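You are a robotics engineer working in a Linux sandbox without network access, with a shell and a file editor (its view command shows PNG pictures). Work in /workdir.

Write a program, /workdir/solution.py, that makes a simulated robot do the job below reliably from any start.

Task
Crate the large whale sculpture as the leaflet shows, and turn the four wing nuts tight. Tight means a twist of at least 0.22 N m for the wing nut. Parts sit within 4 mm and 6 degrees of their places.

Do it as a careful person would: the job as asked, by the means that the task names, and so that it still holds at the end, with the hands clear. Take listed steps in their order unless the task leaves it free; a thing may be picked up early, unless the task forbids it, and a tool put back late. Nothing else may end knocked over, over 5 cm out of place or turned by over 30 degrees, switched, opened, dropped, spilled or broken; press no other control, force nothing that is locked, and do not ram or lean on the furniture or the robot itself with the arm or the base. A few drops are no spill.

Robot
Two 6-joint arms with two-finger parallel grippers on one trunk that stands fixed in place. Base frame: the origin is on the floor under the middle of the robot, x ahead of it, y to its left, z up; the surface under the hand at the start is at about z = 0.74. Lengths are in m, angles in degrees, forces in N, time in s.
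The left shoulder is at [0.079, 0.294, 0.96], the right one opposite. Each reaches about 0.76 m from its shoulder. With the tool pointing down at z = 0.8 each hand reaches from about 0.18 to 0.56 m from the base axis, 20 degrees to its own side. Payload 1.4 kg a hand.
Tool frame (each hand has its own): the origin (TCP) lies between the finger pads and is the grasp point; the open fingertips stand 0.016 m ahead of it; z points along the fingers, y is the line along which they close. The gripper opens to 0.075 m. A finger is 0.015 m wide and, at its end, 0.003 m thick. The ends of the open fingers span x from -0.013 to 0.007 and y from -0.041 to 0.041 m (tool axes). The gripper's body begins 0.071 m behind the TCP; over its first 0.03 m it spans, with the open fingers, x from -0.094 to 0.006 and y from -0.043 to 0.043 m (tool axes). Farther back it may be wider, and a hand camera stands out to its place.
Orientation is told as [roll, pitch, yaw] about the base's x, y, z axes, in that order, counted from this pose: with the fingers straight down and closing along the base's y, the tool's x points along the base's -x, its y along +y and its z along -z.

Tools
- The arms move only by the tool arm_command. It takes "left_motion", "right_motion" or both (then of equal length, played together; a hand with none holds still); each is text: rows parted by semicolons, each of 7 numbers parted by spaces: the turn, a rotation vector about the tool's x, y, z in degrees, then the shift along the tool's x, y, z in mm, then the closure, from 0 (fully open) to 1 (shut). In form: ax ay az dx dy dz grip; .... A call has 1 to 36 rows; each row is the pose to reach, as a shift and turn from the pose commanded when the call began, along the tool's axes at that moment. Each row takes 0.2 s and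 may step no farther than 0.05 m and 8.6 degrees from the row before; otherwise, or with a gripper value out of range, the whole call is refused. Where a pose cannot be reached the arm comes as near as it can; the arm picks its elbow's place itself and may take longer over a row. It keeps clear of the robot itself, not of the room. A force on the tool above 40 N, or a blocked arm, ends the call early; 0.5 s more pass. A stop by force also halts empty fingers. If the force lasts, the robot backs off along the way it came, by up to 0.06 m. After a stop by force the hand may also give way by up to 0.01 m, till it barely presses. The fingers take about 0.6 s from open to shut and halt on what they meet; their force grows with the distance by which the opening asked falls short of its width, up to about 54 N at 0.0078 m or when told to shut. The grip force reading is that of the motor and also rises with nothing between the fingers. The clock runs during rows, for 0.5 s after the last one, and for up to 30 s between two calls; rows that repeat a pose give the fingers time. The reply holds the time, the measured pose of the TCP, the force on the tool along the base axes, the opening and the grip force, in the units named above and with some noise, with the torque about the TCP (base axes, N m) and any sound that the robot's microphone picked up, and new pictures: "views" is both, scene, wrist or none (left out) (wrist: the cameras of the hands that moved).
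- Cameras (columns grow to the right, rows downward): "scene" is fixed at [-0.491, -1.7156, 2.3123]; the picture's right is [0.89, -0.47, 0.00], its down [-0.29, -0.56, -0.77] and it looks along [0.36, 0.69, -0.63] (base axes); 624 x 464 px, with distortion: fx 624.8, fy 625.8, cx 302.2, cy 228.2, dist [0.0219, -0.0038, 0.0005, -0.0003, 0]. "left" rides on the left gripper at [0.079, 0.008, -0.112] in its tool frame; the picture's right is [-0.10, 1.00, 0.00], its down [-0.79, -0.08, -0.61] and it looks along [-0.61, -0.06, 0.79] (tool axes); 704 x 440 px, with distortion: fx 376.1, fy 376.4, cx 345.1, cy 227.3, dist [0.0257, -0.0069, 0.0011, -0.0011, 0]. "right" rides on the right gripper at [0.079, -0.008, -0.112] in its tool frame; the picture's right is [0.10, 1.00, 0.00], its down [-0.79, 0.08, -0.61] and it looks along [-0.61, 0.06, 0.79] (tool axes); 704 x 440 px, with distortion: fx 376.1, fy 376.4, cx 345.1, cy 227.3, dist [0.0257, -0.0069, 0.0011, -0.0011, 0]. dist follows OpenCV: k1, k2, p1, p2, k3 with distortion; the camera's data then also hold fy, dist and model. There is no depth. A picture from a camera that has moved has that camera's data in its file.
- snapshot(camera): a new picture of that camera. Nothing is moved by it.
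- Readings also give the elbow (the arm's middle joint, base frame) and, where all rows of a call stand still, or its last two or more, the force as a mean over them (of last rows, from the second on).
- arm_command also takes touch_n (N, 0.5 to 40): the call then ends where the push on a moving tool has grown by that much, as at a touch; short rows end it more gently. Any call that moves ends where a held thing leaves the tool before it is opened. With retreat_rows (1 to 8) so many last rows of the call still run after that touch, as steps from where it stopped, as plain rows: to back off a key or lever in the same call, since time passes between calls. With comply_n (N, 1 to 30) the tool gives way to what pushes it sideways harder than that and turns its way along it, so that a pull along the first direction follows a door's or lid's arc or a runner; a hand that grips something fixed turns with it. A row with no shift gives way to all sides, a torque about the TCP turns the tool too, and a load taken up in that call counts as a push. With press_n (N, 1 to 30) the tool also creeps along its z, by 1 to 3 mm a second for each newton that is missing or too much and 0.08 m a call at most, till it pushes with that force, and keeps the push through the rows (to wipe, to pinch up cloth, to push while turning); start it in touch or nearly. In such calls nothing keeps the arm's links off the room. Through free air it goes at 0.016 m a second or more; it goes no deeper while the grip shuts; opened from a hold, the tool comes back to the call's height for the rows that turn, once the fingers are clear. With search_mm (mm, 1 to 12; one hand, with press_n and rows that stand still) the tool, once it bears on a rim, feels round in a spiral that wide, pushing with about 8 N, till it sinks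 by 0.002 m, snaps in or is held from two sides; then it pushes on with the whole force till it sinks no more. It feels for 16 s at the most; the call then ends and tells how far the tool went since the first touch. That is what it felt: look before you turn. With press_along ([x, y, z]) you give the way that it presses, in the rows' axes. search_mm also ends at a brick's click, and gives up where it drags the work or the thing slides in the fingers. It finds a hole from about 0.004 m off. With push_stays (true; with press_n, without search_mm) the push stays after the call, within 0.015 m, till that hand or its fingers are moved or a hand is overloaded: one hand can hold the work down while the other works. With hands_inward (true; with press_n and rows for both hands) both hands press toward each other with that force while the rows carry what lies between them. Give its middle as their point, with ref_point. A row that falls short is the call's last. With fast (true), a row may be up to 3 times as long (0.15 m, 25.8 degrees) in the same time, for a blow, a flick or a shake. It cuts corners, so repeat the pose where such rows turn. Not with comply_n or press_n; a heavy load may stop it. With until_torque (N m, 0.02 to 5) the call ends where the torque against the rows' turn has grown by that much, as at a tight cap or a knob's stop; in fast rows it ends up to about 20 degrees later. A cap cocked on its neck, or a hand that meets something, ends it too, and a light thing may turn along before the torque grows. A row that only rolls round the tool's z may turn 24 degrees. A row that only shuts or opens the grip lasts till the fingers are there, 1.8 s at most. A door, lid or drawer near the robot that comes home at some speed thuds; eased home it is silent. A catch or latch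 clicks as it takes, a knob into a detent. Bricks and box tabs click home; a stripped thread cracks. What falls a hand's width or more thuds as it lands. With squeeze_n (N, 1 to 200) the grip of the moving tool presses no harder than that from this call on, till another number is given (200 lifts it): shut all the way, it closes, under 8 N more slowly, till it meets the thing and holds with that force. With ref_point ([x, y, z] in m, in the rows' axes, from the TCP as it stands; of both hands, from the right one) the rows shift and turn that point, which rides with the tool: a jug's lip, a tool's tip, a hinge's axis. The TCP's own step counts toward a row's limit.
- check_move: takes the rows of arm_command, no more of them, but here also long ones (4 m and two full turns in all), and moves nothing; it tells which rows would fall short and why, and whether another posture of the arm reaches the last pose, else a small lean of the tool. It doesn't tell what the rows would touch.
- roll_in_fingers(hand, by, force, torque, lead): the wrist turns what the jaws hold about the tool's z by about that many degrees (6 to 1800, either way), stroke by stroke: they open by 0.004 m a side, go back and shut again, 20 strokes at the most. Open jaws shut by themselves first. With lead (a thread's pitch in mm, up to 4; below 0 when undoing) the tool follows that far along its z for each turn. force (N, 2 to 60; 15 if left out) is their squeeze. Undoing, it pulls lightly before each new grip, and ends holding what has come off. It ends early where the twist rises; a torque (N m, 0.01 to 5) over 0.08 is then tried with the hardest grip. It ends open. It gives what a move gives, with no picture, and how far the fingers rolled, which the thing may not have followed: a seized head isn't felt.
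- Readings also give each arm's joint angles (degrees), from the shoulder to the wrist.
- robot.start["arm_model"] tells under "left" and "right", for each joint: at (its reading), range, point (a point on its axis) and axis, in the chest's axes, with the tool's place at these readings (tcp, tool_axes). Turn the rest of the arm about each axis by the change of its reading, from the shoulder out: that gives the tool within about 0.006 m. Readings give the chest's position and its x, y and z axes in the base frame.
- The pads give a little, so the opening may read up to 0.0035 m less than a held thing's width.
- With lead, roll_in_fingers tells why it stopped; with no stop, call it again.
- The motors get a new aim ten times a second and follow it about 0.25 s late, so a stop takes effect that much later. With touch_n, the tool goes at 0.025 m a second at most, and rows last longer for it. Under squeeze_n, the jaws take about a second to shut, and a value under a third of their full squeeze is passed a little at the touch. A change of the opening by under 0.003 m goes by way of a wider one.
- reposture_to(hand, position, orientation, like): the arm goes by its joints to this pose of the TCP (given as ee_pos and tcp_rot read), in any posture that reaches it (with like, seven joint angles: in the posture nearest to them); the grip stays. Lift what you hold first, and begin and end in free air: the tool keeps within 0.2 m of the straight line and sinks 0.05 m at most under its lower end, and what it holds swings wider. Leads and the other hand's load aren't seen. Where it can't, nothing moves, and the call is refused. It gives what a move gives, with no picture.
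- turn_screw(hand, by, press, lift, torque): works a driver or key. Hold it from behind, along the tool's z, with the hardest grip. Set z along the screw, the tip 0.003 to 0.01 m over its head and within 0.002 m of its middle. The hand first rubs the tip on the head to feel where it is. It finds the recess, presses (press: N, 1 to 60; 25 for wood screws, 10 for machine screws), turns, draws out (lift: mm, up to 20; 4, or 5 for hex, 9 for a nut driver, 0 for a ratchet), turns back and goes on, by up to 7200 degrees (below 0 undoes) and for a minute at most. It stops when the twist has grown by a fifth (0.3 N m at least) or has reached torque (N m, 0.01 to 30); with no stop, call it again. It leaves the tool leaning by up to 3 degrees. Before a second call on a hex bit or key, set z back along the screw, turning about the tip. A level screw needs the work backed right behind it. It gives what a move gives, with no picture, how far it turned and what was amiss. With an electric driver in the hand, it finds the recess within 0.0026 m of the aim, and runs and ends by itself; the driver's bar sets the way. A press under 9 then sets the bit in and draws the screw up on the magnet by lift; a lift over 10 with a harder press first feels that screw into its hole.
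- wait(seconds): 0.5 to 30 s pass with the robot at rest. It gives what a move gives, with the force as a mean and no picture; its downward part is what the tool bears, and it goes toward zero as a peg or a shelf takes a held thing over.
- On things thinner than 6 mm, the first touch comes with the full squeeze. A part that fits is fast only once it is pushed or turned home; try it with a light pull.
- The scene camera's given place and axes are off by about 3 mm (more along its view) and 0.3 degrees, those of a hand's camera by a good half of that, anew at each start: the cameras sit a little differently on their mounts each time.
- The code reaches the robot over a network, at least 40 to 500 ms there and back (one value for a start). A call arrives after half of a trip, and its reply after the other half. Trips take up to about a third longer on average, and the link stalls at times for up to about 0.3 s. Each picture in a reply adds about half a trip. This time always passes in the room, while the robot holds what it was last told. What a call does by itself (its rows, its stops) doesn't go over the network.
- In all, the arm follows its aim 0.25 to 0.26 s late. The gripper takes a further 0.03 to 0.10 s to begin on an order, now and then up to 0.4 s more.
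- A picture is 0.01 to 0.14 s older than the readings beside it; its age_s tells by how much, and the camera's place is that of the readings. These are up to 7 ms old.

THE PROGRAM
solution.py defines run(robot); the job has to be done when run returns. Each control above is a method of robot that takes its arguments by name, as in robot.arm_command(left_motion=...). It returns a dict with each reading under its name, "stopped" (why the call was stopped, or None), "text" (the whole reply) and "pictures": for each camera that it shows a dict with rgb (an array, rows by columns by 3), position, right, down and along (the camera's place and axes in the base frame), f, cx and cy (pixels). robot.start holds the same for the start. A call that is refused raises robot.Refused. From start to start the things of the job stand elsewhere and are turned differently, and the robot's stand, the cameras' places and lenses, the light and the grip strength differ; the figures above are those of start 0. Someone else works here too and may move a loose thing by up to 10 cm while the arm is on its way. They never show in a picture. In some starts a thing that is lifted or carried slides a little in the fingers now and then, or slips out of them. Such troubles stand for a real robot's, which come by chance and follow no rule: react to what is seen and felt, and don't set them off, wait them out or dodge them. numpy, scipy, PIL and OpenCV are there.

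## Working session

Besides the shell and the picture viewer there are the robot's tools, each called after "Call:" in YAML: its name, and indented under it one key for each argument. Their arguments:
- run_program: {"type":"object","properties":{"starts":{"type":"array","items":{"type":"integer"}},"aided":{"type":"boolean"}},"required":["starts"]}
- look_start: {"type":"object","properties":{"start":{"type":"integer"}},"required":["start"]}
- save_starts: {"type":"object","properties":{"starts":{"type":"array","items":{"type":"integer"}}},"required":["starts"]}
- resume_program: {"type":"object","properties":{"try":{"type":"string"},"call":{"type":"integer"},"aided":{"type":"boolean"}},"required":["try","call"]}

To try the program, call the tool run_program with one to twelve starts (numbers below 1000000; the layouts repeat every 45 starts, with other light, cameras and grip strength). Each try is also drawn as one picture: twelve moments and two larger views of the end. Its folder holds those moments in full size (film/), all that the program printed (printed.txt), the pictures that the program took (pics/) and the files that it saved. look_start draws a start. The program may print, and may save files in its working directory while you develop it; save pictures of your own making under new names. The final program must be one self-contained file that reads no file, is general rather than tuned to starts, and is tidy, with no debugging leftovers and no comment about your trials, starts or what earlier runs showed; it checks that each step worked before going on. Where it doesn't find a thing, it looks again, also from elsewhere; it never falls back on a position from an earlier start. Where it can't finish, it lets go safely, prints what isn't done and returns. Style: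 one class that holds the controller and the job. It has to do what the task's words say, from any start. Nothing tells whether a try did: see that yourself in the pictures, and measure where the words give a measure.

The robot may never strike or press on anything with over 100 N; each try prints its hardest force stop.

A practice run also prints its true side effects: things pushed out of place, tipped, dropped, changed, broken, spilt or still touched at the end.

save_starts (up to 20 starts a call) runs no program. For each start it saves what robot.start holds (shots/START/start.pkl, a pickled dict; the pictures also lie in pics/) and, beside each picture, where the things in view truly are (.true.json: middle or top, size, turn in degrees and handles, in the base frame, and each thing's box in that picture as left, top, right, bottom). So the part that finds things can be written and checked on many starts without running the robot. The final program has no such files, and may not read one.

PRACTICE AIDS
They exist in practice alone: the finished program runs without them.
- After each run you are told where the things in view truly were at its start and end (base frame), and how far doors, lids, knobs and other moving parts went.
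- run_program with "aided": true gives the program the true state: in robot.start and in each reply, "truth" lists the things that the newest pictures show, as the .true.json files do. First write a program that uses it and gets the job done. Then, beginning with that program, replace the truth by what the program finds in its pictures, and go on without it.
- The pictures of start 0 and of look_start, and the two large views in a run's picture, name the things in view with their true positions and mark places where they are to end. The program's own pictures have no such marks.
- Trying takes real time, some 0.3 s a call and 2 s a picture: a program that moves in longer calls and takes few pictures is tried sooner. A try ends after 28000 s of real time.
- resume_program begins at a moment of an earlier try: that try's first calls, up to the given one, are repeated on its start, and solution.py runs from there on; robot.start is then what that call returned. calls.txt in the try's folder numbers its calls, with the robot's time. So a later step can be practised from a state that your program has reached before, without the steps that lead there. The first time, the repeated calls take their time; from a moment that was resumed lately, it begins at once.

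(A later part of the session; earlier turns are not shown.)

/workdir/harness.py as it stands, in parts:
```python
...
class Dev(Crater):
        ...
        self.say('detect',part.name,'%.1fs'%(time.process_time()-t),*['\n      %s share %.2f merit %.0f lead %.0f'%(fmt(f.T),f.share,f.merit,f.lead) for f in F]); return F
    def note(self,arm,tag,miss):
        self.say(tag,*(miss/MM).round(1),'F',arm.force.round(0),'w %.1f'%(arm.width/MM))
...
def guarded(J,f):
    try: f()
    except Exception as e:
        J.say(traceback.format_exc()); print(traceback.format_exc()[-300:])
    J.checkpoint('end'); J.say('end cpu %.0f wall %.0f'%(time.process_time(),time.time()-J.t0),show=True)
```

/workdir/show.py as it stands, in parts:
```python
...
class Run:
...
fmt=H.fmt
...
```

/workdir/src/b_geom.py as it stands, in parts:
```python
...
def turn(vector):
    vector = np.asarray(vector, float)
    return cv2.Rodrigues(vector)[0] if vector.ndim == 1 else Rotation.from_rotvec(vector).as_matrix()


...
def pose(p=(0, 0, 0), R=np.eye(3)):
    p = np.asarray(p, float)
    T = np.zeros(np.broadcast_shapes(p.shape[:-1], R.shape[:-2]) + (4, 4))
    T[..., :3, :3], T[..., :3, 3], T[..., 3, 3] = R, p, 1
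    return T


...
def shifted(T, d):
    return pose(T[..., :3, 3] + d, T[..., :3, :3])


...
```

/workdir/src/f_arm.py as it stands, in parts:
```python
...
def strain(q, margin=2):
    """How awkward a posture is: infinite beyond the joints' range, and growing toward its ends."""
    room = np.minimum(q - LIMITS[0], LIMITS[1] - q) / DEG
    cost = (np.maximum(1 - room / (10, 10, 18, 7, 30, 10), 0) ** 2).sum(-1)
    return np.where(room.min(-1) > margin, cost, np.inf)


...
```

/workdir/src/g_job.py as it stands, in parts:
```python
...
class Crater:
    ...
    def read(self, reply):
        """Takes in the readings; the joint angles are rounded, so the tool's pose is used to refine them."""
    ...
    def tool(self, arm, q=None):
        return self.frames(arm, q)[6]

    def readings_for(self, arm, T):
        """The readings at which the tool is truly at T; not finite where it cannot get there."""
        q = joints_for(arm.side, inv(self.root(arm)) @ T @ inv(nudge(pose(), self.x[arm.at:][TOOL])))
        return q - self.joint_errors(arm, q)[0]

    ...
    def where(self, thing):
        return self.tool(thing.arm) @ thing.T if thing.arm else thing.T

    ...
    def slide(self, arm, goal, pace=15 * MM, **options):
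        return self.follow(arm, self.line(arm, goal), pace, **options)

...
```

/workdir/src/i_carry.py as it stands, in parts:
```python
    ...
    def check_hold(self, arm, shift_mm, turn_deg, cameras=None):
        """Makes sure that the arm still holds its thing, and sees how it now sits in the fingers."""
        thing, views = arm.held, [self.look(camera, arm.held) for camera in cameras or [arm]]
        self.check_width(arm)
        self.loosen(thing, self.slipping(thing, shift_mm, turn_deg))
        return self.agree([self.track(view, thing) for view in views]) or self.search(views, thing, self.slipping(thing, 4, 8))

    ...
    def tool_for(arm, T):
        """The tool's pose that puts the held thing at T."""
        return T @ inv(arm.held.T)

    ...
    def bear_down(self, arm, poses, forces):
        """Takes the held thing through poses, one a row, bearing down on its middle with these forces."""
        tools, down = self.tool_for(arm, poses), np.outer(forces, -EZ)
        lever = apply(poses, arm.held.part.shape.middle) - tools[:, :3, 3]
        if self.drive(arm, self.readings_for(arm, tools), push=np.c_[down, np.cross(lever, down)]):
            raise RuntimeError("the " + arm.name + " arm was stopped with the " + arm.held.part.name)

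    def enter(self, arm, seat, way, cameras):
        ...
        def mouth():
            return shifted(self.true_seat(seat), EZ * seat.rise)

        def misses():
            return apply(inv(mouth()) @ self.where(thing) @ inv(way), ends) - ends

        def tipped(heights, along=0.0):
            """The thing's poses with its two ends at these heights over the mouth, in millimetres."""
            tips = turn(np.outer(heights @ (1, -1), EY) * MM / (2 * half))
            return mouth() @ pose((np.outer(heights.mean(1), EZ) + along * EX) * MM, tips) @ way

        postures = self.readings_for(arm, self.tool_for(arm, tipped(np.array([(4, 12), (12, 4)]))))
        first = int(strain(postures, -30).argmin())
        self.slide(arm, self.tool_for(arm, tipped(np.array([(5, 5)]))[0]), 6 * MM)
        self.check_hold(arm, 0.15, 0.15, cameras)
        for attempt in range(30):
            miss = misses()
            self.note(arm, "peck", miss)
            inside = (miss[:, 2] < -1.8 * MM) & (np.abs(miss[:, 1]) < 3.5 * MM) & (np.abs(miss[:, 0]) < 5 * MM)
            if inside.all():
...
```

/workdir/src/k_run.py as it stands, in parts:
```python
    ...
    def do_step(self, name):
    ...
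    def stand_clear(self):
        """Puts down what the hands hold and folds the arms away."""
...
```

```bash
cd /workdir && cat > ed.py <<'EOF'
def sub(f,a,b):
    f=f if '/' in f or f.endswith('.py') else __import__('glob').glob('/workdir/src/%s*'%f)[0]
    s=open(f).read(); assert s.count(a)==1,(f,a[:80],s.count(a)); open(f,'w').write(s.replace(a,b))
def cut(f,start,end,new):
    f=f if '/' in f or f.endswith('.py') else __import__('glob').glob('/workdir/src/%s*'%f)[0]
    s=open(f).read(); assert s.count(start)==1,(start,s.count(start)); i=s.index(start); j=s.index(end,i+len(start)) if end else len(s); open(f,'w').write(s[:i]+new+s[j:])
EOF
python - <<'EOF'
from ed import *
cut('i_','''        postures = self.readings_for(arm, self.tool_for(arm, tipped(np.array([(4, 12)''','''    def note(self''','''        def hover():
            self.slide(arm, self.tool_for(arm, tipped(np.array([(5, 5)]))[0]), 6 * MM)
            self.check_hold(arm, 0.15, 0.15, cameras)

        postures = self.readings_for(arm, self.tool_for(arm, tipped(np.array([(4, 12), (12, 4)]))))
        first = int(strain(postures, -30).argmin())
        hover()
        for attempt in range(15 if slat else 24):
            miss = misses()
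            self.note(arm, "peck", miss)
            inside = (miss[:, 2] < -1.8 * MM) & (np.abs(miss[:, 1]) < 3.5 * MM) & (np.abs(miss[:, 0]) < 5 * MM)
            if inside.all():
                return
            if np.abs(miss[:, :2]).max() > 8 * MM or slat and attempt % 6 == 5:
                self.slide(arm, shifted(self.tool(arm), EZ * max(8 * MM - miss[:, 2].min(), 0)), 6 * MM)
                hover()
                first, lead = 1 - first, np.zeros(3)
                continue
            if not slat:
                aim, along, high, low = [0, 1], 0, (4, 4), (-3, -3)
            elif inside.any():
                first = int(inside.argmax())
                aim, along, high, low = [1 - first], 1.5, (-6, 3), (-8, -5)
            else:
                aim, along, high, low = [first], -2, (4, 12), (-5, 3)
            shares = np.array([0, 0, 0.2, 0.4, 0.6, 0.75, 0.9, 1, 1])
            heights = (high + np.outer(shares, np.subtract(low, high)))[:, ::1 - 2 * first]
            aside = turn(EZ * 2.4 * attempt) @ EX * 0.3 * MM * np.sqrt(max(attempt - 2, 0) % 14) + along * (2 * first - 1) * MM * EX
            poses = shifted(tipped(heights), mouth()[:3, :3] @ (aside + lead))
            poses[0] = shifted(self.where(thing), EZ * max(3 * MM - miss[aim, 2].min(), 0) * (0.5 if slat and inside.any() else 1))
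            self.bear_down(arm, poses, np.clip(2.5 * shares - 1.5, 0, 1) * (0.5 if slat else 3))
            if slat or misses()[:, 2].mean() < -1.5 * MM or attempt % 3 == 2:
                self.check_hold(arm, 0.5, 1.0, cameras)
            lead = np.clip(lead - 0.35 * (misses()[aim].mean(0) - aside) * (1, 1, 0), -3 * MM, 3 * MM)
        raise RuntimeError("the " + thing.part.name + " does not go into its place")

''')
sub('i_','''        def tipped(heights, along=0.0):''','''        def tipped(heights):''')
sub('i_','''pose((np.outer(heights.mean(1), EZ) + along * EX) * MM, tips)''','''pose(np.outer(heights.mean(1), EZ) * MM, tips)''')
EOF
(python sim.py "range(0,45,2)" > tmp/sim_a.txt 2>&1 &) ; (python sim.py "range(1,45,2)" > tmp/sim_b.txt 2>&1 &)
cat > solution.py <<'EOF'
import sys
sys.path.insert(0,'/workdir')
from harness import *
def run(robot):
    J=Dev(robot,resume='/workdir/runs/021_start8/ck_lid_311.pkl')
    def job():
        J.do_step('wing nuts')
        J.stand_clear()
    guarded(J,job)
EOF
sleep 20; cat tmp/sim_a.txt
```

```text
0 [ 0.37 -0.04] 7s low{l0/0:4.1*} upp{l0/0:3.3*} win{l30/30s30:5.5}
2 [ 0.46 -0.16] 3s cra{<post>r42/42:5.5* r48/48s12:7.1*} low{r48/48:5.5v60} upp{l0/0:3.2*} lid{r36/36:3.4*}
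4 [ 0.5  -0.06] 6s wha{l38/38:8.2*} low{r54/54:6.4v45 l0/0:4.2*} upp{l0/0:3.4*} lid{r18/18:3.1*}
```

Call:
resume_program:
  try: "021_start8"
  call: 311

```text
start 8: the program ran to its end; ended at 1574 s after 463 calls; force stops 0; side effects: none; picture: runs/030_start8/film.png
truly, at the start (base frame, m): foam cradle middle [0.561, 0.03, 0.758], turned 168.0 degrees; foam cradle middle [0.53, -0.169, 0.758], turned 77.0 degrees; large whale sculpture middle [0.601, 0.342, 0.761], turned -160.0 degrees; corner post middle [0.434, -0.201, 0.787], turned -114.0 degrees; corner post middle [0.34, -0.238, 0.787], turned 93.0 degrees; corner post middle [0.579, -0.341, 0.787], turned -77.0 degrees; corner post middle [0.61, -0.145, 0.787], turned 56.0 degrees; long slat middle [0.323, 0.275, 0.768], turned 0.0 degrees; long slat middle [0.323, 0.241, 0.768], turned 0.0 degrees; long slat middle [0.323, 0.207, 0.768], turned 0.0 degrees; long slat middle [0.323, 0.173, 0.768], turned 0.0 degrees; short slat middle [0.411, 0.459, 0.768], turned -5.0 degrees; short slat middle [0.408, 0.425, 0.768], turned -5.0 degrees; short slat middle [0.406, 0.392, 0.768], turned -5.0 degrees; short slat middle [0.403, 0.358, 0.768], turned -5.0 degrees; crate lid middle [0.369, -0.463, 0.756], turned -179.0 degrees
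truly, at the end (base frame, m): foam cradle middle [0.409, -0.076, 0.779], turned -180.0 degrees; foam cradle middle [0.409, 0.011, 0.779], turned 0.0 degrees; large whale sculpture middle [0.409, -0.012, 0.801], turned -90.0 degrees; corner post middle [0.346, 0.106, 0.808], turned -90.0 degrees; corner post middle [0.346, -0.13, 0.808], turned 0.0 degrees; corner post middle [0.472, -0.13, 0.808], turned 91.0 degrees; corner post middle [0.472, 0.106, 0.808], turned 179.0 degrees; long slat middle [0.322, 0.275, 0.768], turned 0.0 degrees; long slat middle [0.323, 0.241, 0.768], turned 0.0 degrees; long slat middle [0.345, -0.012, 0.788], turned -90.0 degrees; long slat middle [0.323, 0.173, 0.768], turned 0.0 degrees; short slat middle [0.411, 0.459, 0.768], turned -5.0 degrees; short slat middle [0.408, 0.425, 0.768], turned -5.0 degrees; short slat middle [0.406, 0.392, 0.768], turned -5.0 degrees; short slat middle [0.403, 0.358, 0.768], turned -5.0 degrees; crate lid middle [0.409, -0.011, 0.872], turned -90.0 degrees
resumed /workdir/runs/021_start8/ck_lid_311.pkl 584.3 584.3
wing nuts: a nut has come off its rod
wing nuts: the nut cannot be found again
wing nuts: the nut cannot be found again
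wing nuts: the nut cannot be found again
wing nuts: the nut cannot be found again
wing nuts: the nut cannot be found again
wing nuts: the nut cannot be found again
wing nuts: the nut cannot be found again
arness.py", line 84, in guarded
    try: f()
         ~^^
  File "solution.py", line 7, in job
    J.do_step('wing nuts')
    ~~~~~~~~~^^^^^^^^^^^^^
  File "all.py", line 2153, in do_step
    raise RuntimeError(f"the {name} could not be put right")
RuntimeError: the wing nuts could not be put right

[774 1574] end cpu 99 wall 1165
```

```bash
cd /workdir; grep -v '  track.*\(base\|lid\|post\)' runs/030_start8/trace.txt | cut -c1-200 | awk '/cannot be found/{exit} {print}' | head -150
```

```text
[311 584] MOVE nut (127.2 -261.4 -26.0|-0.1 0.0 77.9) right tilt 0/0 skew 0 pinch [0. 0. 6.] cost 1.0 seat (-63.0 -118.0 106.9|0.0 0.0 45.0)
[313 591]   track right nut ok share 0.92 seen 58 sur 1 [-0.28  1.04  0.1  -0.03  0.04  0.06]
[315 594]   track right nut ok share 0.91 seen 77 sur 7 [ 0.88  0.76  0.85 -0.08 -0.02 -0.01]
[315 594] settle 1.86 in 0
[318 599] settle 0.86 in 2
[319 600] grip w 14.7
[321 602]   track right nut ok share 0.79 seen 62 sur 2 [-1.17  0.15 -1.02 -0.37 -0.52  0.2 ]
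[323 608]   track right nut ok share 0.80 seen 60 sur 9 [-0.16 -0.45 -0.61  0.72  2.76 -0.69]
[325 611]   track right nut ok share 0.85 seen 60 sur 0 [-0.02  0.01  0.04  0.08 -0.02 -0.01]
[325 611] peck [ 0.  -1.   2.1] [ 0. -1.  2.] F [2. 1. 0.] w 14.7
[327 615]   track right nut ok share 0.79 seen 61 sur 8 [-0.18  0.2   0.37 -0.5  -0.06 -0.11]
[327 615] peck [-0.2 -0.4 -5.2] [-0.2 -0.4 -5.1] F [-0. -1.  2.] w 14.7
[328 618] bottom [-0.5 -0.3  0. ] [-0.2  0.3  0.1] F [ 0. -0. -2.] w 14.7
[332 626]   track right nut ok share 0.91 seen 78 sur 0 [ 0.25  0.   -0.55 -0.04  0.65  0.09]
[332 626]   search nut True [ 0.32  0.1  -1.42 -0.33  1.33  1.2 ]
[332 626] left [-0.1 -0.  -1.4] [-0.6  1.4  1.1] F [ 0.  0. -1.] w 23.7
[332 626] STROKE right (-63.1 -117.9 105.5|-0.6 1.4 -43.9) 180 tilt 0
[335 636]   track right nut ok share 0.84 seen 89 sur 0 [ 0.09  0.   -0.17 -0.15  0.18  0.27]
[339 646] stroke 105.5 0.07 None [-0.2 -0.4  2.4] [ 0.4  0.2 -0.3] F [4. 1. 0.] w 14.7
[343 657] stroke 105.0 0.09 None [ 0.6 -0.5  0.2] [ 0.2  0.3 -0.6] F [ 1. -0.  2.] w 14.6
[347 669] stroke 104.4 0.09 None [ 0.1 -0.7  0.5] [ 0.1  0.1 -0.2] F [4. 2. 2.] w 14.5
[350 675]   track right nut ok share 0.86 seen 104 sur 1 [-0.36 -0.15  0.26 -0.79  0.12 -0.7 ]
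[352 681] stroke 104.4 0.12 None [ 1.4 -0.6  0.4] [-0.1  0.  -0.2] F [2. 0. 2.] w 14.5
[356 691] stroke 103.9 0.05 None [ 0.3 -0.5 -0. ] [-0.2  0.  -0.5] F [5. 2. 1.] w 14.7
[360 703] stroke 103.4 0.11 None [-0.6 -1.1  0.4] [-0.3  0.2 -0.2] F [4. 2. 1.] w 14.5
[364 713] stroke 102.9 0.02 None [-0.4 -1.   0.9] [ 0.   0.2 -0.2] F [ 3.  1. -0.] w 14.5
[367 719]   track right nut ok share 0.82 seen 104 sur 1 [-0.06  0.08  0.71 -0.35 -0.25 -2.22]
[369 726] stroke 102.4 0.07 None [-1.1 -1.   0.3] [ 0.   0.1 -0.1] F [4. 2. 0.] w 14.0
[373 736] stroke 101.9 0.09 None [ 0.1 -0.5  0.4] [ 0.2  0.1 -0.3] F [4. 1. 0.] w 14.1
[377 747] stroke 101.4 0.07 None [-0.2 -0.8  1.1] [ 0.3 -0.2 -0.2] F [ 0. -1. -0.] w 14.1
[381 757] stroke 100.8 0.07 None [-1.4 -0.4 -0.3] [-0.1 -0.4 -0.1] F [4. 1. 1.] w 14.2
[384 764]   track right nut ok share 0.86 seen 103 sur 0 [-0.14  0.03  0.03 -0.27 -0.14 -2.27]
[386 771] STOPPED arm_command stopped in row 1 (right hand): the torque grew by the amount asked; the commanded pose is now the measured one
[386 771] stroke 100.7 -0.12 stopped in row 1 (right hand): the torque grew by the amount asked; the commanded pose is now the measured one [-0.3 -0.5  1.7] [ 0.1 -0.8 -1.9] F [-1. -1. -0.] w 14.3
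[387 772] twist 0.27 of 0.47 [-1.5 -0.8  0.9] [ 0.2 -0.4 -3.1] F [2. 1. 0.] w 14.2
[388 773] twist 0.66 of 0.47 [-1.1 -0.7  0.9] [ 0.2 -0.4 -5.4] F [3. 2. 1.] w 14.3
[392 779]   track right nut ok share 0.88 seen 88 sur 1 [ 0.06  0.07 -1.05 -0.08 -0.24  1.87]
[392 779] tight [ -63.1 -118.    99.7] F [ 0.  0. -1.] w 52.2
[392 779] MOVE nut (-133.3 126.3 -25.6|0.1 -0.0 71.1) left tilt 24/24 skew 0 pinch [0. 0. 6.] cost 1.6 seat (-63.0 118.0 106.9|0.0 0.0 45.0)
[396 794]   track left nut ok share 0.99 seen 72 sur 4 [-0.11  0.79  0.34 -0.04  0.    0.28]
[396 794] settle 1.91 in 0
[399 798] settle 0.91 in 2
[400 800] grip w 14.9
[402 802]   track left nut ok share 0.78 seen 57 sur 2 [-1.21 -0.09  0.09  0.06  1.63  0.33]
[404 808]   track left nut ok share 0.90 seen 62 sur 0 [ 0.33  0.02 -0.69  0.03 -1.07 -0.08]
[406 810]   track left nut ok share 0.94 seen 61 sur 0 [ 0.07  0.02 -0.41  0.01 -0.68 -0.06]
[406 810] peck [ 1.  -0.2  5.8] [ 1.  -0.3  5.9] F [ 0. -2.  0.] w 14.9
[408 814]   track left nut ok share 0.91 seen 61 sur 2 [ 0.01  0.14 -0.87  0.3  -1.54 -0.16]
[408 814] peck [-0.1  0.2 -6.6] [-0.1  0.2 -6.6] F [-1.  0.  4.] w 14.9
[409 816] bottom [ 1.3 -0.  -1.4] [ 0.3 -0.6 -0.5] F [-2. -1.  1.] w 14.9
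[413 823]   track left nut ok share 0.98 seen 71 sur 0 [-0.06  0.03 -0.74  0.01  0.05 -0.04]
[413 823]   search nut True [-1.06 -1.05 -1.52 -0.42 -0.1  -0.3 ]
[413 823] left [-0.   0.  -1.9] [-0.3 -0.4 -0.6] F [ 0.  1. -1.] w 23.6
[413 823] STROKE left (-63.0 118.0 105.0|-0.3 -0.4 20.4) 180 tilt 0
[416 834]   track left nut ok share 0.86 seen 92 sur 0 [-0.2   0.19 -0.63 -0.24 -0.04  0.08]
[420 843] stroke 105.0 0.04 None [-1.2  0.4  1.9] [ 0.2  0.  -0.5] F [ 2. -1.  2.] w 13.9
[424 854] stroke 104.5 0.09 None [-0.4 -0.3  1.2] [ 0.2 -0.2 -0.5] F [ 2. -3.  2.] w 14.2
[428 865] stroke 103.9 0.09 None [1.2 0.4 0.1] [-0.1  0.  -0.6] F [ 2. -2.  0.] w 14.2
[432 873]   track left nut ok share 0.84 seen 103 sur 1 [ 0.03 -0.16 -0.18  0.41  0.39 -4.68]
[434 880] stroke 104.0 0.01 None [ 1.9 -0.1  2. ] [ 0.1  0.3 -0.3] F [1. 1. 0.] w 14.1
[438 891] stroke 103.5 0.07 None [ 2.4 -0.   0.2] [ 0.1  0.4 -0.9] F [-0.  1.  0.] w 13.9
[442 904] stroke 102.9 0.08 None [ 1.6 -0.2  1.1] [ 0.2  0.2 -0.6] F [ 2. -0.  0.] w 14.1
[446 916] stroke 102.4 0.08 None [ 1.1 -0.3  0.7] [ 0.1  0.2 -0.6] F [1. 0. 0.] w 13.9
[449 922]   track left nut ok share 0.77 seen 104 sur 2 [ 0.04  0.03 -0.04  0.73 -0.62 -4.84]
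[451 929] stroke 102.3 0.07 None [1.  0.1 0.7] [-0.2 -0.2 -0.5] F [ 2. -3.  1.] w 14.1
[455 940] stroke 101.8 0.05 None [ 0.6 -0.7  2.3] [ 0.4  0.3 -0.7] F [-2.  0.  1.] w 14.0
[459 952] stroke 101.3 0.06 None [ 1.7 -0.5  1. ] [ 0.2  0.3 -0.5] F [ 3. -2.  1.] w 14.3
[463 964] stroke 100.7 0.07 None [ 1.9 -0.3  1.5] [ 0.3  0.1 -0.8] F [-1.  1. -0.] w 13.9
[466 970]   track left nut ok share 0.84 seen 103 sur 1 [-0.07  0.1   0.35  0.73  0.34 -3.12]
[468 976] stroke 100.9 0.04 None [ 1.8 -0.4  1.2] [ 0.2  0.3 -0.6] F [ 2. -2.  0.] w 13.9
[471 984] STOPPED arm_command stopped in row 6 (left hand): the torque grew by the amount asked; the commanded pose is now the measured one
[471 984] stroke 100.7 -0.09 stopped in row 6 (left hand): the torque grew by the amount asked; the commanded pose is now the measured one [-0.1  0.1  0.5] [-0.3  0.2 -0.9] F [ 2. -2. -0.] w 14.1
[472 986] twist 0.28 of 0.47 [0.4 0.6 0.7] [ 0.   0.3 -2.3] F [-2.  0.  1.] w 14.1
[473 987] twist 0.30 of 0.47 [0.5 0.7 0.7] [ 0.1  0.3 -2.9] F [-2. -0.  0.] w 14.1
[474 988] twist 0.37 of 0.47 [0.7 0.8 0.4] [ 0.3  0.1 -3.6] F [-2.  0.  0.] w 14.2
[475 990] twist 0.43 of 0.47 [0.8 0.8 0.5] [ 0.4  0.  -4.1] F [-2.  1. -0.] w 14.1
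[476 991] twist 0.46 of 0.47 [0.7 0.5 0.5] [ 0.3  0.1 -4.4] F [-0. -0.  0.] w 14.2
[477 992] twist 0.43 of 0.47 [0.6 0.5 0.5] [ 0.3 -0.2 -4.2] F [-1.  0.  0.] w 14.6
[478 993] twist 0.37 of 0.47 [0.1 0.4 0.4] [ 0.2  0.1 -3.4] F [-0.  0.  0.] w 14.8
[479 994] twist 0.34 of 0.47 [0.4 0.3 0.4] [ 0.2  0.  -3.3] F [-1.  0.  0.] w 14.8
[480 996] twist 0.30 of 0.47 [1.1 0.2 0.6] [ 0.2 -0.  -2.7] F [1. 0. 0.] w 14.8
[481 997] twist 0.20 of 0.47 [1.2 0.4 0.7] [ 0.2 -0.  -2.2] F [-2.  1.  1.] w 14.7
[482 998] twist 0.14 of 0.47 [0.9 0.3 0.6] [ 0.4 -0.2 -1.7] F [-3.  2.  0.] w 14.4
[483 999] twist 0.19 of 0.47 [0.5 0.1 0.6] [ 0.2 -0.1 -1.9] F [-1.  2.  1.] w 14.1
[484 1000] twist 0.46 of 0.47 [0.7 0.1 0.4] [ 0.5 -0.2 -4. ] F [-1.  1.  0.] w 14.1
[485 1002] twist 0.58 of 0.47 [-0.3  0.6  0.3] [ 0.4 -0.2 -4.7] F [-1.  0. -1.] w 14.1
[489 1007]   track left nut ok share 0.92 seen 79 sur 2 [-0.43 -0.24 -0.66 -0.15 -0.71  1.56]
[489 1007] tight [-62.7 118.1  99.2] F [ 0. -0. -1.] w 52.1
[489 1007] MOVE nut (191.6 150.7 -25.9|0.0 -0.0 16.8) left tilt 30/30 skew 0 pinch [ 0.  0. 13.] cost 2.8 seat (63.0 118.0 106.9|0.0 0.0 0.0)
[491 1013]   track left nut ok share 0.90 seen 72 sur 3 [-1.98  0.61 -0.41 -0.01  0.02 -0.71]
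[493 1016]   track left nut ok share 0.86 seen 96 sur 1 [ 0.09  0.76  0.15 -0.27 -0.09 -0.34]
[493 1016] settle 2.19 in 0
[496 1020] settle 1.42 in 2
[497 1022] grip w 35.0
[499 1025]   track left nut ok share 0.82 seen 90 sur 1 [-0.07  0.51  0.72  0.14  0.52  0.03]
[501 1029]   track left nut ok share 0.88 seen 91 sur 0 [-0.02  0.76  0.46  0.4   0.31  0.03]
[503 1032]   track left nut ok share 0.83 seen 90 sur 0 [ 0.01  0.3   0.12 -0.14  0.1   0.  ]
[503 1032] peck [-0.4 -0.2  6. ] [-0.4 -0.2  6. ] F [ 1. -0. -0.] w 35.0
[504 1035] peck [ 0.9  0.7 -0.4] [ 0.9  0.7 -0.4] F [1. 0. 6.] w 35.0
[505 1038] peck [ 0.1 -0.  -0.4] [ 0.1 -0.  -0.4] F [ 0. -0.  6.] w 35.0
[507 1042]   track left nut ok share 0.84 seen 91 sur 0 [ 0.02 -0.04  0.03 -0.19 -0.13 -0.11]
[507 1042] peck [ 0.   2.  -3.9] [ 0.   2.  -3.9] F [-1.  1.  3.] w 35.0
[508 1044] bottom [-0.1  1.4  1.6] [ 0.2 -0.   0. ] F [-3.  1. -1.] w 35.0
[513 1052]   track left nut ok share 0.85 seen 93 sur 0 [ 0.03 -0.09 -0.05 -0.08 -0.19  0.37]
[513 1052]   search nut True [ 0.46  0.33 -0.96 -0.86 -0.65  0.73]
[513 1052] left [0.  1.2 0.2] [-0.6 -0.6  1. ] F [ 2. -0. -0.] w 43.0
[513 1052] STROKE left (63.6 119.0 107.1|-0.6 -0.6 -29.0) 180 tilt 5
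[516 1064]   track left nut ok share 0.92 seen 93 sur 0 [-0.2  -0.01 -0.43 -0.02 -0.08 -0.19]
[520 1074] stroke 106.9 0.04 None [ 0.7 -0.7 -1.2] [ 0.1  0.  -0.4] F [ 4. -2.  4.] w 33.4
[524 1084] stroke 106.4 0.07 None [ 1.3 -2.   1.5] [ 0.5  0.4 -0.9] F [ 2. -1.  3.] w 32.4
[528 1095] stroke 105.9 0.07 None [ 2.3 -2.   1.8] [ 0.5  0.5 -0.4] F [ 3. -2.  2.] w 14.0
[531 1101]   track left nut ok share 0.86 seen 103 sur 2 [ 0.02  0.48  0.    0.03 -0.49 -1.46]
[533 1107] stroke 105.5 0.07 None [ 1.1 -2.1  2.2] [ 0.2  0.2 -0.4] F [ 4. -2.  2.] w 13.8
[537 1118] stroke 105.0 0.05 None [ 1.6 -1.1  1. ] [ 0.4 -0.  -0.4] F [ 3. -3.  3.] w 13.7
[541 1128] stroke 104.5 0.09 None [ 0.6 -1.4  0.2] [ 0.5  0.2 -1.1] F [ 0. -0.  2.] w 13.5
[545 1139] stroke 104.0 0.08 None [ 1.  -1.2  0.5] [ 0.4 -0.1 -0.7] F [ 4. -4.  1.] w 13.7
[548 1145]   track left nut ok share 0.84 seen 104 sur 1 [-0.14  0.15 -0.04 -0.26 -0.41  2.13]
[550 1151] stroke 103.6 0.06 None [ 0.7 -1.4  1.6] [ 0.5 -0.  -1.1] F [ 2. -2.  2.] w 13.7
[554 1161] stroke 103.0 0.03 None [ 0.8 -1.4  0.9] [ 0.4  0.4 -0.9] F [-3.  2.  0.] w 13.8
[558 1172] stroke 102.5 0.06 None [ 0.9 -1.2  1.2] [ 0.1 -0.1 -0.6] F [ 5. -3.  1.] w 13.9
[562 1182] stroke 102.0 -0.01 None [ 1.  -1.   0.5] [ 0.1 -0.  -0.6] F [ 5. -2.  2.] w 13.9
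[565 1188]   track left nut ok share 0.87 seen 104 sur 1 [-0.22  0.27  0.1   0.08 -0.46  2.41]
[567 1195] stroke 101.6 0.89 None [ 0.8 -2.4  0.4] [ 0.6 -1.  -1.2] F [-1.  0. -1.] w 14.3
[571 1206] stroke 101.1 0.08 None [-11.3   0.8  -0.1] [-0.2 -2.6 -0.5] F [ 4. -4.  2.] w 0.0
[573 1209] TROUBLE RuntimeError('a nut has come off its rod') advance
[577 1215] detect nut 0.0s
[581 1222] detect nut 0.3s
[585 1231] detect nut 1.4s
[593 1244] detect nut 2.5s
[601 1258] detect nut 3.8s
```

```bash
cd /workdir && sort -n tmp/sim_a.txt tmp/sim_b.txt | cut -c1-260
```

```text
0 [ 0.37 -0.04] 7s low{l0/0:4.1*} upp{l0/0:3.3*} win{l30/30s30:5.5}
1 [ 0.41 -0.16] 3s upp{r60/60:5.5v20}
2 [ 0.46 -0.16] 3s cra{<post>r42/42:5.5* r48/48s12:7.1*} low{r48/48:5.5v60} upp{l0/0:3.2*} lid{r36/36:3.4*}
3 [ 0.41 -0.15] 5s low{l18/18:4.0*} upp{l18/18:3.2*}
4 [ 0.5  -0.06] 6s wha{l38/38:8.2*} low{r54/54:6.4v45 l0/0:4.2*} upp{l0/0:3.4*} lid{r18/18:3.1*}
5 [ 0.41 -0.11] 9s low{l0/0:3.8*} upp{l6/6:3.0*} win{l48/48s15:5.4 l24/24s30:6.1}
6 [ 0.52 -0.01] 5s cra{l48/48s12:7.7} low{r60/60:10.2v60 l18/18:3.9*} upp{l60/60:10.0v10} lid:lidX[out - in LR]
7 [ 0.46 -0.02] 5s low{l0/0:4.0*}
8 [ 0.41 -0.  ] 4s wha{l36/36:3.5*} low{l30/30:5.3v45}
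9 [ 0.41 -0.06] 6s low{l0/0:3.8*} upp{l0/0:3.0*}
10 [ 0.47 -0.16] 10s wha{l24/24:9.5*} low{l0/0:3.8*} upp{l0/0:3.0*} win{l36/36s30:6.1 l54/54s30:6.8}
11 [ 0.46 -0.11] 5s wha{l36/36:4.5*} low{l18/18:3.9*} upp{l18/18:3.1*}
12 [ 0.5  -0.17] 7s cra{r48/48s24:9.4} wha{l55/55:9.2* r42/42:3.9*} low{r24/24:10.5* r30/30:8.4 l18/18:3.9*} upp{r42/42:9.4* r30/30:7.0 l18/18:3.1*} wing nuts:nutX[out - in LR]
13 [ 0.46 -0.17] 5s wha{l23/23:8.6*} low{l0/0:3.8*} upp{l0/0:3.0*} wing nuts:nutX[out - in LR]
14 [ 0.41 -0.05] 7s low{l0/0:3.8*} upp{l6/6:4.9*}
15 [ 0.41 -0.16] 5s wha{l36/36:3.4*} low{l18/18:5.5v45 l0/0:3.8*} upp{l0/0:3.0*}
16 [ 0.55 -0.07] 8s cra{r48/48s24:5.3} whale:whaleX[out - in LR] posts:postX[out - in -] lower slats:long X[out LR/LR/L in -] low{l18/18:3.9*} upper slats LOOP upp{l0/0:5.7* l0/0:5.7* l0/0:5.7* l0/0:5.7*} lid LOOP lid{r0/0:6.4* r0/0:6.4* r0/0:6.4* r0/0:6.4*} w
17 [ 0.45 -0.06] 5s low{l0/0:3.8*} lid{r19/18s6:4.6*} wing nuts:nutX[out - in LR]
18 [ 0.51 -0.06] 6s cradles:cradlX[out - in LR] cra{l42/42:6.0} whale:whaleX[out - in LR] low{r60/60:6.8v60 l0/0:3.8*} upp{l0/0:3.1*} wing nuts:nutX[out - in LR]
19 [ 0.42 -0.15] 3s upp{l0/0:3.3*}
20 [ 0.41 -0.16] 4s wha{l36/36:3.4*} upp{l0/0:3.0*}
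21 [ 0.41 -0.  ] 3s wha{l23/23:5.5}
22 [ 0.51 -0.11] 7s cra{l54/54s36:5.4} pos{r0/0:4.7*} low{r60/60:8.5v60 l0/0:3.8*} upp{r60/60:5.2v10 l0/0:3.0*} lid:lidX[out - in LR] wing nuts:nutX[out - in R] win{l48/48s15:5.8}
23 [ 0.52 -0.1 ] 6s wha{l23/23:8.7*} low{r60/60:11.1v60 l0/0:4.3*} upp{r60/60:8.5v10 l54/54:3.6*} wing nuts:nutX[out - in LR]
24 [ 0.46 -0.15] 6s wha{l36/36:4.5*} pos{r54/54:4.2*} low{l0/0:4.2*} upp{l0/0:3.4*}
25 [ 0.53 -0.15] 9s cra{<post>r72/72:8.8* r48/48:6.2*} wha{l32/32:9.1*} lower slats:long X[out LR/LR/LR in -] low{l0/0:4.3*} upper slats LOOP upp{l18/18:6.2* r12/12:5.9* r0/0:5.9* r0/0:5.9*} lid:lidX[out - in LR]
26 [ 0.47 -0.12] 5s low{l0/0:3.8*} upp{l0/0:3.0*}
27 [ 0.52 -0.11] 16s cra{l54/54:6.1* r54/54s12:7.9} wha{l24/24:9.2*} lower slats LOOP low{r54/54:6.3* r0/0:5.5* r0/0:5.5* r0/0:5.5*} upper slats LOOP upp{l0/0:5.8* l0/0:5.7* l0/0:5.7* l0/0:5.7*}
28 [ 0.46 -0.11] 6s low{l18/18:3.9*} upp{l18/18:3.1*}
29 [ 0.47 -0.15] 4s wha{l23/23:8.5*} low{r54/54:5.6v60} upp{l0/0:3.0*} lid:lidX[out - in LR] wing nuts:nutX[out - in LR]
30 [ 0.5  -0.06] 7s cra{l48/48:5.6 l60/60s24:8.7} low{r54/54:6.4v45 l0/0:3.8*} upp{l60/60:5.8v10 l0/0:3.0*} lid:lidX[out - in LR] wing nuts:nutX[out -/- in LR/LR]
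31 [ 0.51 -0.16] 8s cra{l54/54s12:7.5*} wha{l23/23:10.3*} lower slats:long X[out LR/LR/LR in -] low{l36/36:4.2*} upper slats LOOP upp{l0/0:5.3* l0/0:5.3* l0/0:5.3* l0/0:5.3*} lid:lidX[out - in LR]
32 [ 0.46 -0.11] 5s wha{l36/36:4.5*} low{l0/0:3.7*} upp{l0/0:3.0*}
33 [ 0.35 -0.16] 7s low{l0/0:3.8*} upp{l0/0:3.1*} wing nuts:nutX[out - in LR]
34 [ 0.55 -0.01] 9s cradles:cradlX[out - in LR] cra{r48/48s24:5.7} wha{l54/54s12:8.0*} posts:postX[out - in L] lower slats:long X[out LR/L/L in -] low{l0/0:3.8*} upper slats LOOP upp{l0/0:6.0* l36/36:6.0* r0/0:5.7* r0/0:5.7*} lid LOOP lid{r0/0:6.6* r0/0:6.6* r
35 [ 0.52 -0.16] 10s whale LOOP wha{l36/36:7.5* l6/6:7.4* l6/6:7.4* l6/6:7.4*} pos{r42/42s24:5.5} lower slats:long X[out LR/LR/LR in -] low{l18/18:3.9*} upper slats LOOP upp{l0/0:5.4* l0/0:5.4* l0/0:5.4* l0/0:5.4*} lid:lidX[out - in LR] wing nuts:nutX[out -/- 
36 [ 0.45 -0.16] 5s wha{l36/36:4.0*} low{l0/0:3.8*} wing nuts:nutX[out - in LR]
37 [ 0.41 -0.11] 5s low{l0/0:3.8*} upp{l6/6:3.0*}
38 [ 0.46 -0.15] 6s wha{l23/23:9.8*} low{l0/0:3.9*} upp{l0/0:3.1*}
39 [ 0.41 -0.11] 5s low{l0/0:3.8*} upp{l0/0:3.0*} win{l36/36s15:5.1}
40 [ 0.45 -0.17] 5s wha{l36/36:6.4*} low{l36/36:4.2*} upp{l36/36:3.4*}
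41 [ 0.36 -0.07] 6s low{l0/0:4.2*}
42 [ 0.41 -0.07] 6s low{l0/0:3.8*}
43 [ 0.51 -0.06] 7s cradles:cradlX[out - in LR] wha{l54/54:4.2*} pos{r78/78s12:5.8} low{r60/60:7.2v60 l0/0:3.8*} upp{l0/0:3.1*} lid{r36/36:3.9*} win{r48/48s30:6.6}
44 [ 0.51 -0.06] 6s cra{r48/48s12:7.8} wha{l42/42:5.0*} pos{r60/60:6.5*} low{r60/60:7.3v60 l0/0:3.8*} upp{l0/0:3.0*} win{r54/54s15:5.5}
```

```bash
cd /workdir && python - <<'EOF'
from show import *
R=Run('030_start8')
for n,c,args,r,tools,aims in R.log:
    if 559<=n<=574 or 383<=n<=390:
        side='left' if 'left_motion' in args else 'right'; k=side=='right'
        if c=='wait': side='right';k=1
        rows=args.get(side+'_motion','').split(';')
        print(n,'%.0f'%r['clock'],len(rows),rows[-1],{k:v for k,v in args.items() if 'motion' not in k},fmt(tools[k]),'F',r[side+'_wrist_force'],r[side+'_torque'],'w %.1f'%(r[side+'_gripper_width']*1e3),(r['stopped'] or '')[:30], [l[:200] for l in r['text'].split('\n') if 'out of reach' in l or 'sound' in l.lower()] or '')
EOF
python show.py 030_start8 513,516,531,565,575,577 3 0.6 raw
```

```text
383 763 1 0.046 0.041 -14.524 3.609 -0.682 -1.016 0.307 {'fast': True} (-62.1 -118.3 118.8|179.9 0.1 -35.2) F [2.0, 1.6, 0.1] [0.0, 0.04, -0.04] w 52.3  
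384 764 1 0 0 0 0 0 0 0.307 {'views': 'wrist'} (-62.4 -119.0 118.5|179.8 0.1 -35.3) F [1.2, 1.7, -0.3] [-0.01, 0.01, -0.02] w 52.3  
385 769 15 2.225 0.954 165.486 0.828 -4.292 0.372 1.000 {'fast': True, 'until_torque': 0.3} (-64.9 -117.8 118.7|179.9 0.2 161.2) F [1.3, 0.9, -0.1] [0.04, -0.01, 0.22] w 14.2  
386 771 1 0.037 -0.064 14.997 -1.341 0.278 -0.700 1.000 {'fast': True, 'until_torque': 0.3} (-64.3 -118.0 118.0|-179.9 0.8 156.9) F [-1.0, -0.6, -0.4] [0.02, 0.04, -0.12] w 14.3 stopped in row 1 (right hand): 
387 772 2 0.214 0.987 7.326 0.731 -2.252 -3.289 1.000 {} (-63.4 -118.7 118.9|-179.8 0.4 153.1) F [2.5, 0.8, 0.3] [-0.11, 0.04, 0.27] w 14.2  
388 773 2 0.051 0.024 5.001 -0.257 -0.035 -0.276 1.000 {} (-63.7 -118.4 118.8|-179.8 0.4 150.4) F [3.2, 2.1, 0.7] [-0.35, 0.27, 0.66] w 14.3  
389 774 1  {'seconds': 0.5} (-63.6 -118.3 118.8|-179.8 0.4 150.0) F [1.8, 2.7, -0.1] [-0.25, 0.06, 0.54] w 14.3  
390 776 1 0.000 0.000 0.000 0.000 -0.000 0.000 0.307 {} (-63.5 -118.5 119.0|-179.4 0.1 146.6) F [1.9, 0.6, 0.3] [-0.01, -0.05, 0.04] w 52.2  
559 1176 15 -15.330 -1.485 -164.989 -0.464 1.376 0.151 0.307 {'fast': True} (63.2 115.5 122.3|180.0 5.0 -115.3) F [5.2, -1.9, 0.4] [0.05, 0.0, -0.03] w 51.9  
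560 1177 1 -1.321 -0.122 -14.463 3.635 -0.438 -0.318 0.307 {'fast': True} (62.8 115.0 122.0|-180.0 5.0 -100.4) F [5.6, -3.3, 0.2] [0.01, 0.0, -0.03] w 51.9  
561 1181 15 15.201 1.636 164.494 -3.949 1.931 1.005 1.000 {'fast': True, 'until_torque': 0.3} (61.6 121.4 121.9|-179.9 4.9 95.9) F [2.4, -2.5, 0.0] [-0.02, -0.23, 0.04] w 13.9  
562 1182 1 1.357 0.140 14.927 -0.002 0.572 -0.013 1.000 {'fast': True, 'until_torque': 0.3} (62.5 121.4 120.9|-179.8 5.0 80.6) F [4.7, -2.0, 1.9] [0.11, 0.11, 0.01] w 13.9  
563 1186 15 -15.322 -1.437 -164.987 -0.505 1.250 0.191 0.307 {'fast': True} (61.4 116.0 120.5|179.8 4.9 -115.1) F [4.6, -2.4, 0.3] [-0.02, 0.0, -0.01] w 51.9  
564 1188 1 -1.321 -0.124 -14.462 3.619 -0.422 -0.306 0.307 {'fast': True} (61.5 116.2 120.1|179.7 5.2 -100.2) F [-1.0, 0.6, -0.4] [-0.07, -0.02, -0.05] w 51.9  
565 1188 1 0 0 0 0 0 0 0.307 {'views': 'wrist'} (61.4 116.2 120.3|179.7 5.2 -100.2) F [1.8, -1.1, -0.1] [-0.01, -0.01, -0.02] w 51.9  
566 1194 15 15.359 1.553 164.606 -3.308 1.636 0.413 1.000 {'fast': True, 'until_torque': 0.3} (60.9 120.9 121.6|-179.6 5.7 100.1) F [3.7, -2.8, 0.1] [0.05, 0.43, 0.72] w 14.2  
567 1195 1 1.360 0.139 14.926 -0.006 0.572 -0.007 1.000 {'fast': True, 'until_torque': 0.3} (60.9 121.3 120.7|-179.3 6.0 86.2) F [-0.8, 0.1, -0.6] [-0.02, 0.4, 0.89] w 14.3  
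568 1199 15 -15.789 -1.648 -170.007 -0.302 1.910 -0.083 0.307 {'fast': True} (62.3 116.2 120.5|179.9 4.8 -110.3) F [3.0, -1.6, 1.1] [0.02, 0.02, -0.04] w 52.3  
569 1200 1 -0.870 -0.080 -9.483 3.679 0.086 -0.308 0.307 {'fast': True} (61.1 116.3 120.1|179.9 5.0 -100.3) F [-1.6, 0.8, 0.0] [0.0, -0.02, 0.0] w 52.3  
570 1205 15 15.209 1.642 164.530 -3.682 1.567 0.511 1.000 {'fast': True, 'until_torque': 0.3} (67.5 113.3 122.3|178.8 7.1 100.0) F [2.8, -1.5, -0.3] [-0.02, 0.06, 0.82] w 23.8  
571 1206 1 1.360 0.140 14.926 -0.009 0.587 -0.013 1.000 {'fast': True, 'until_torque': 0.3} (62.2 109.1 121.7|179.9 7.6 80.5) F [4.2, -4.5, 1.7] [-0.04, -0.03, 0.04] w 0.0  
572 1207 1 0.000 0.000 -0.000 0.000 -0.000 0.000 0.307 {} (61.0 115.3 122.1|-179.9 6.1 80.2) F [0.6, -0.1, 0.5] [-0.05, 0.02, 0.03] w 51.5  
573 1209 5 -0.590 -0.797 -0.375 -1.573 1.685 -39.148 0.307 {} (61.5 119.3 158.3|-179.8 6.1 80.1) F [-2.6, 0.6, -1.9] [0.0, 0.0, 0.05] w 51.5  
574 1211 2 -3.752 5.613 -5.136 12.278 -31.151 -36.456 1.000 {} (34.0 140.7 194.8|176.7 0.8 85.4) F [2.9, -0.8, 1.1] [0.0, -0.01, -0.02] w 0.1  
```

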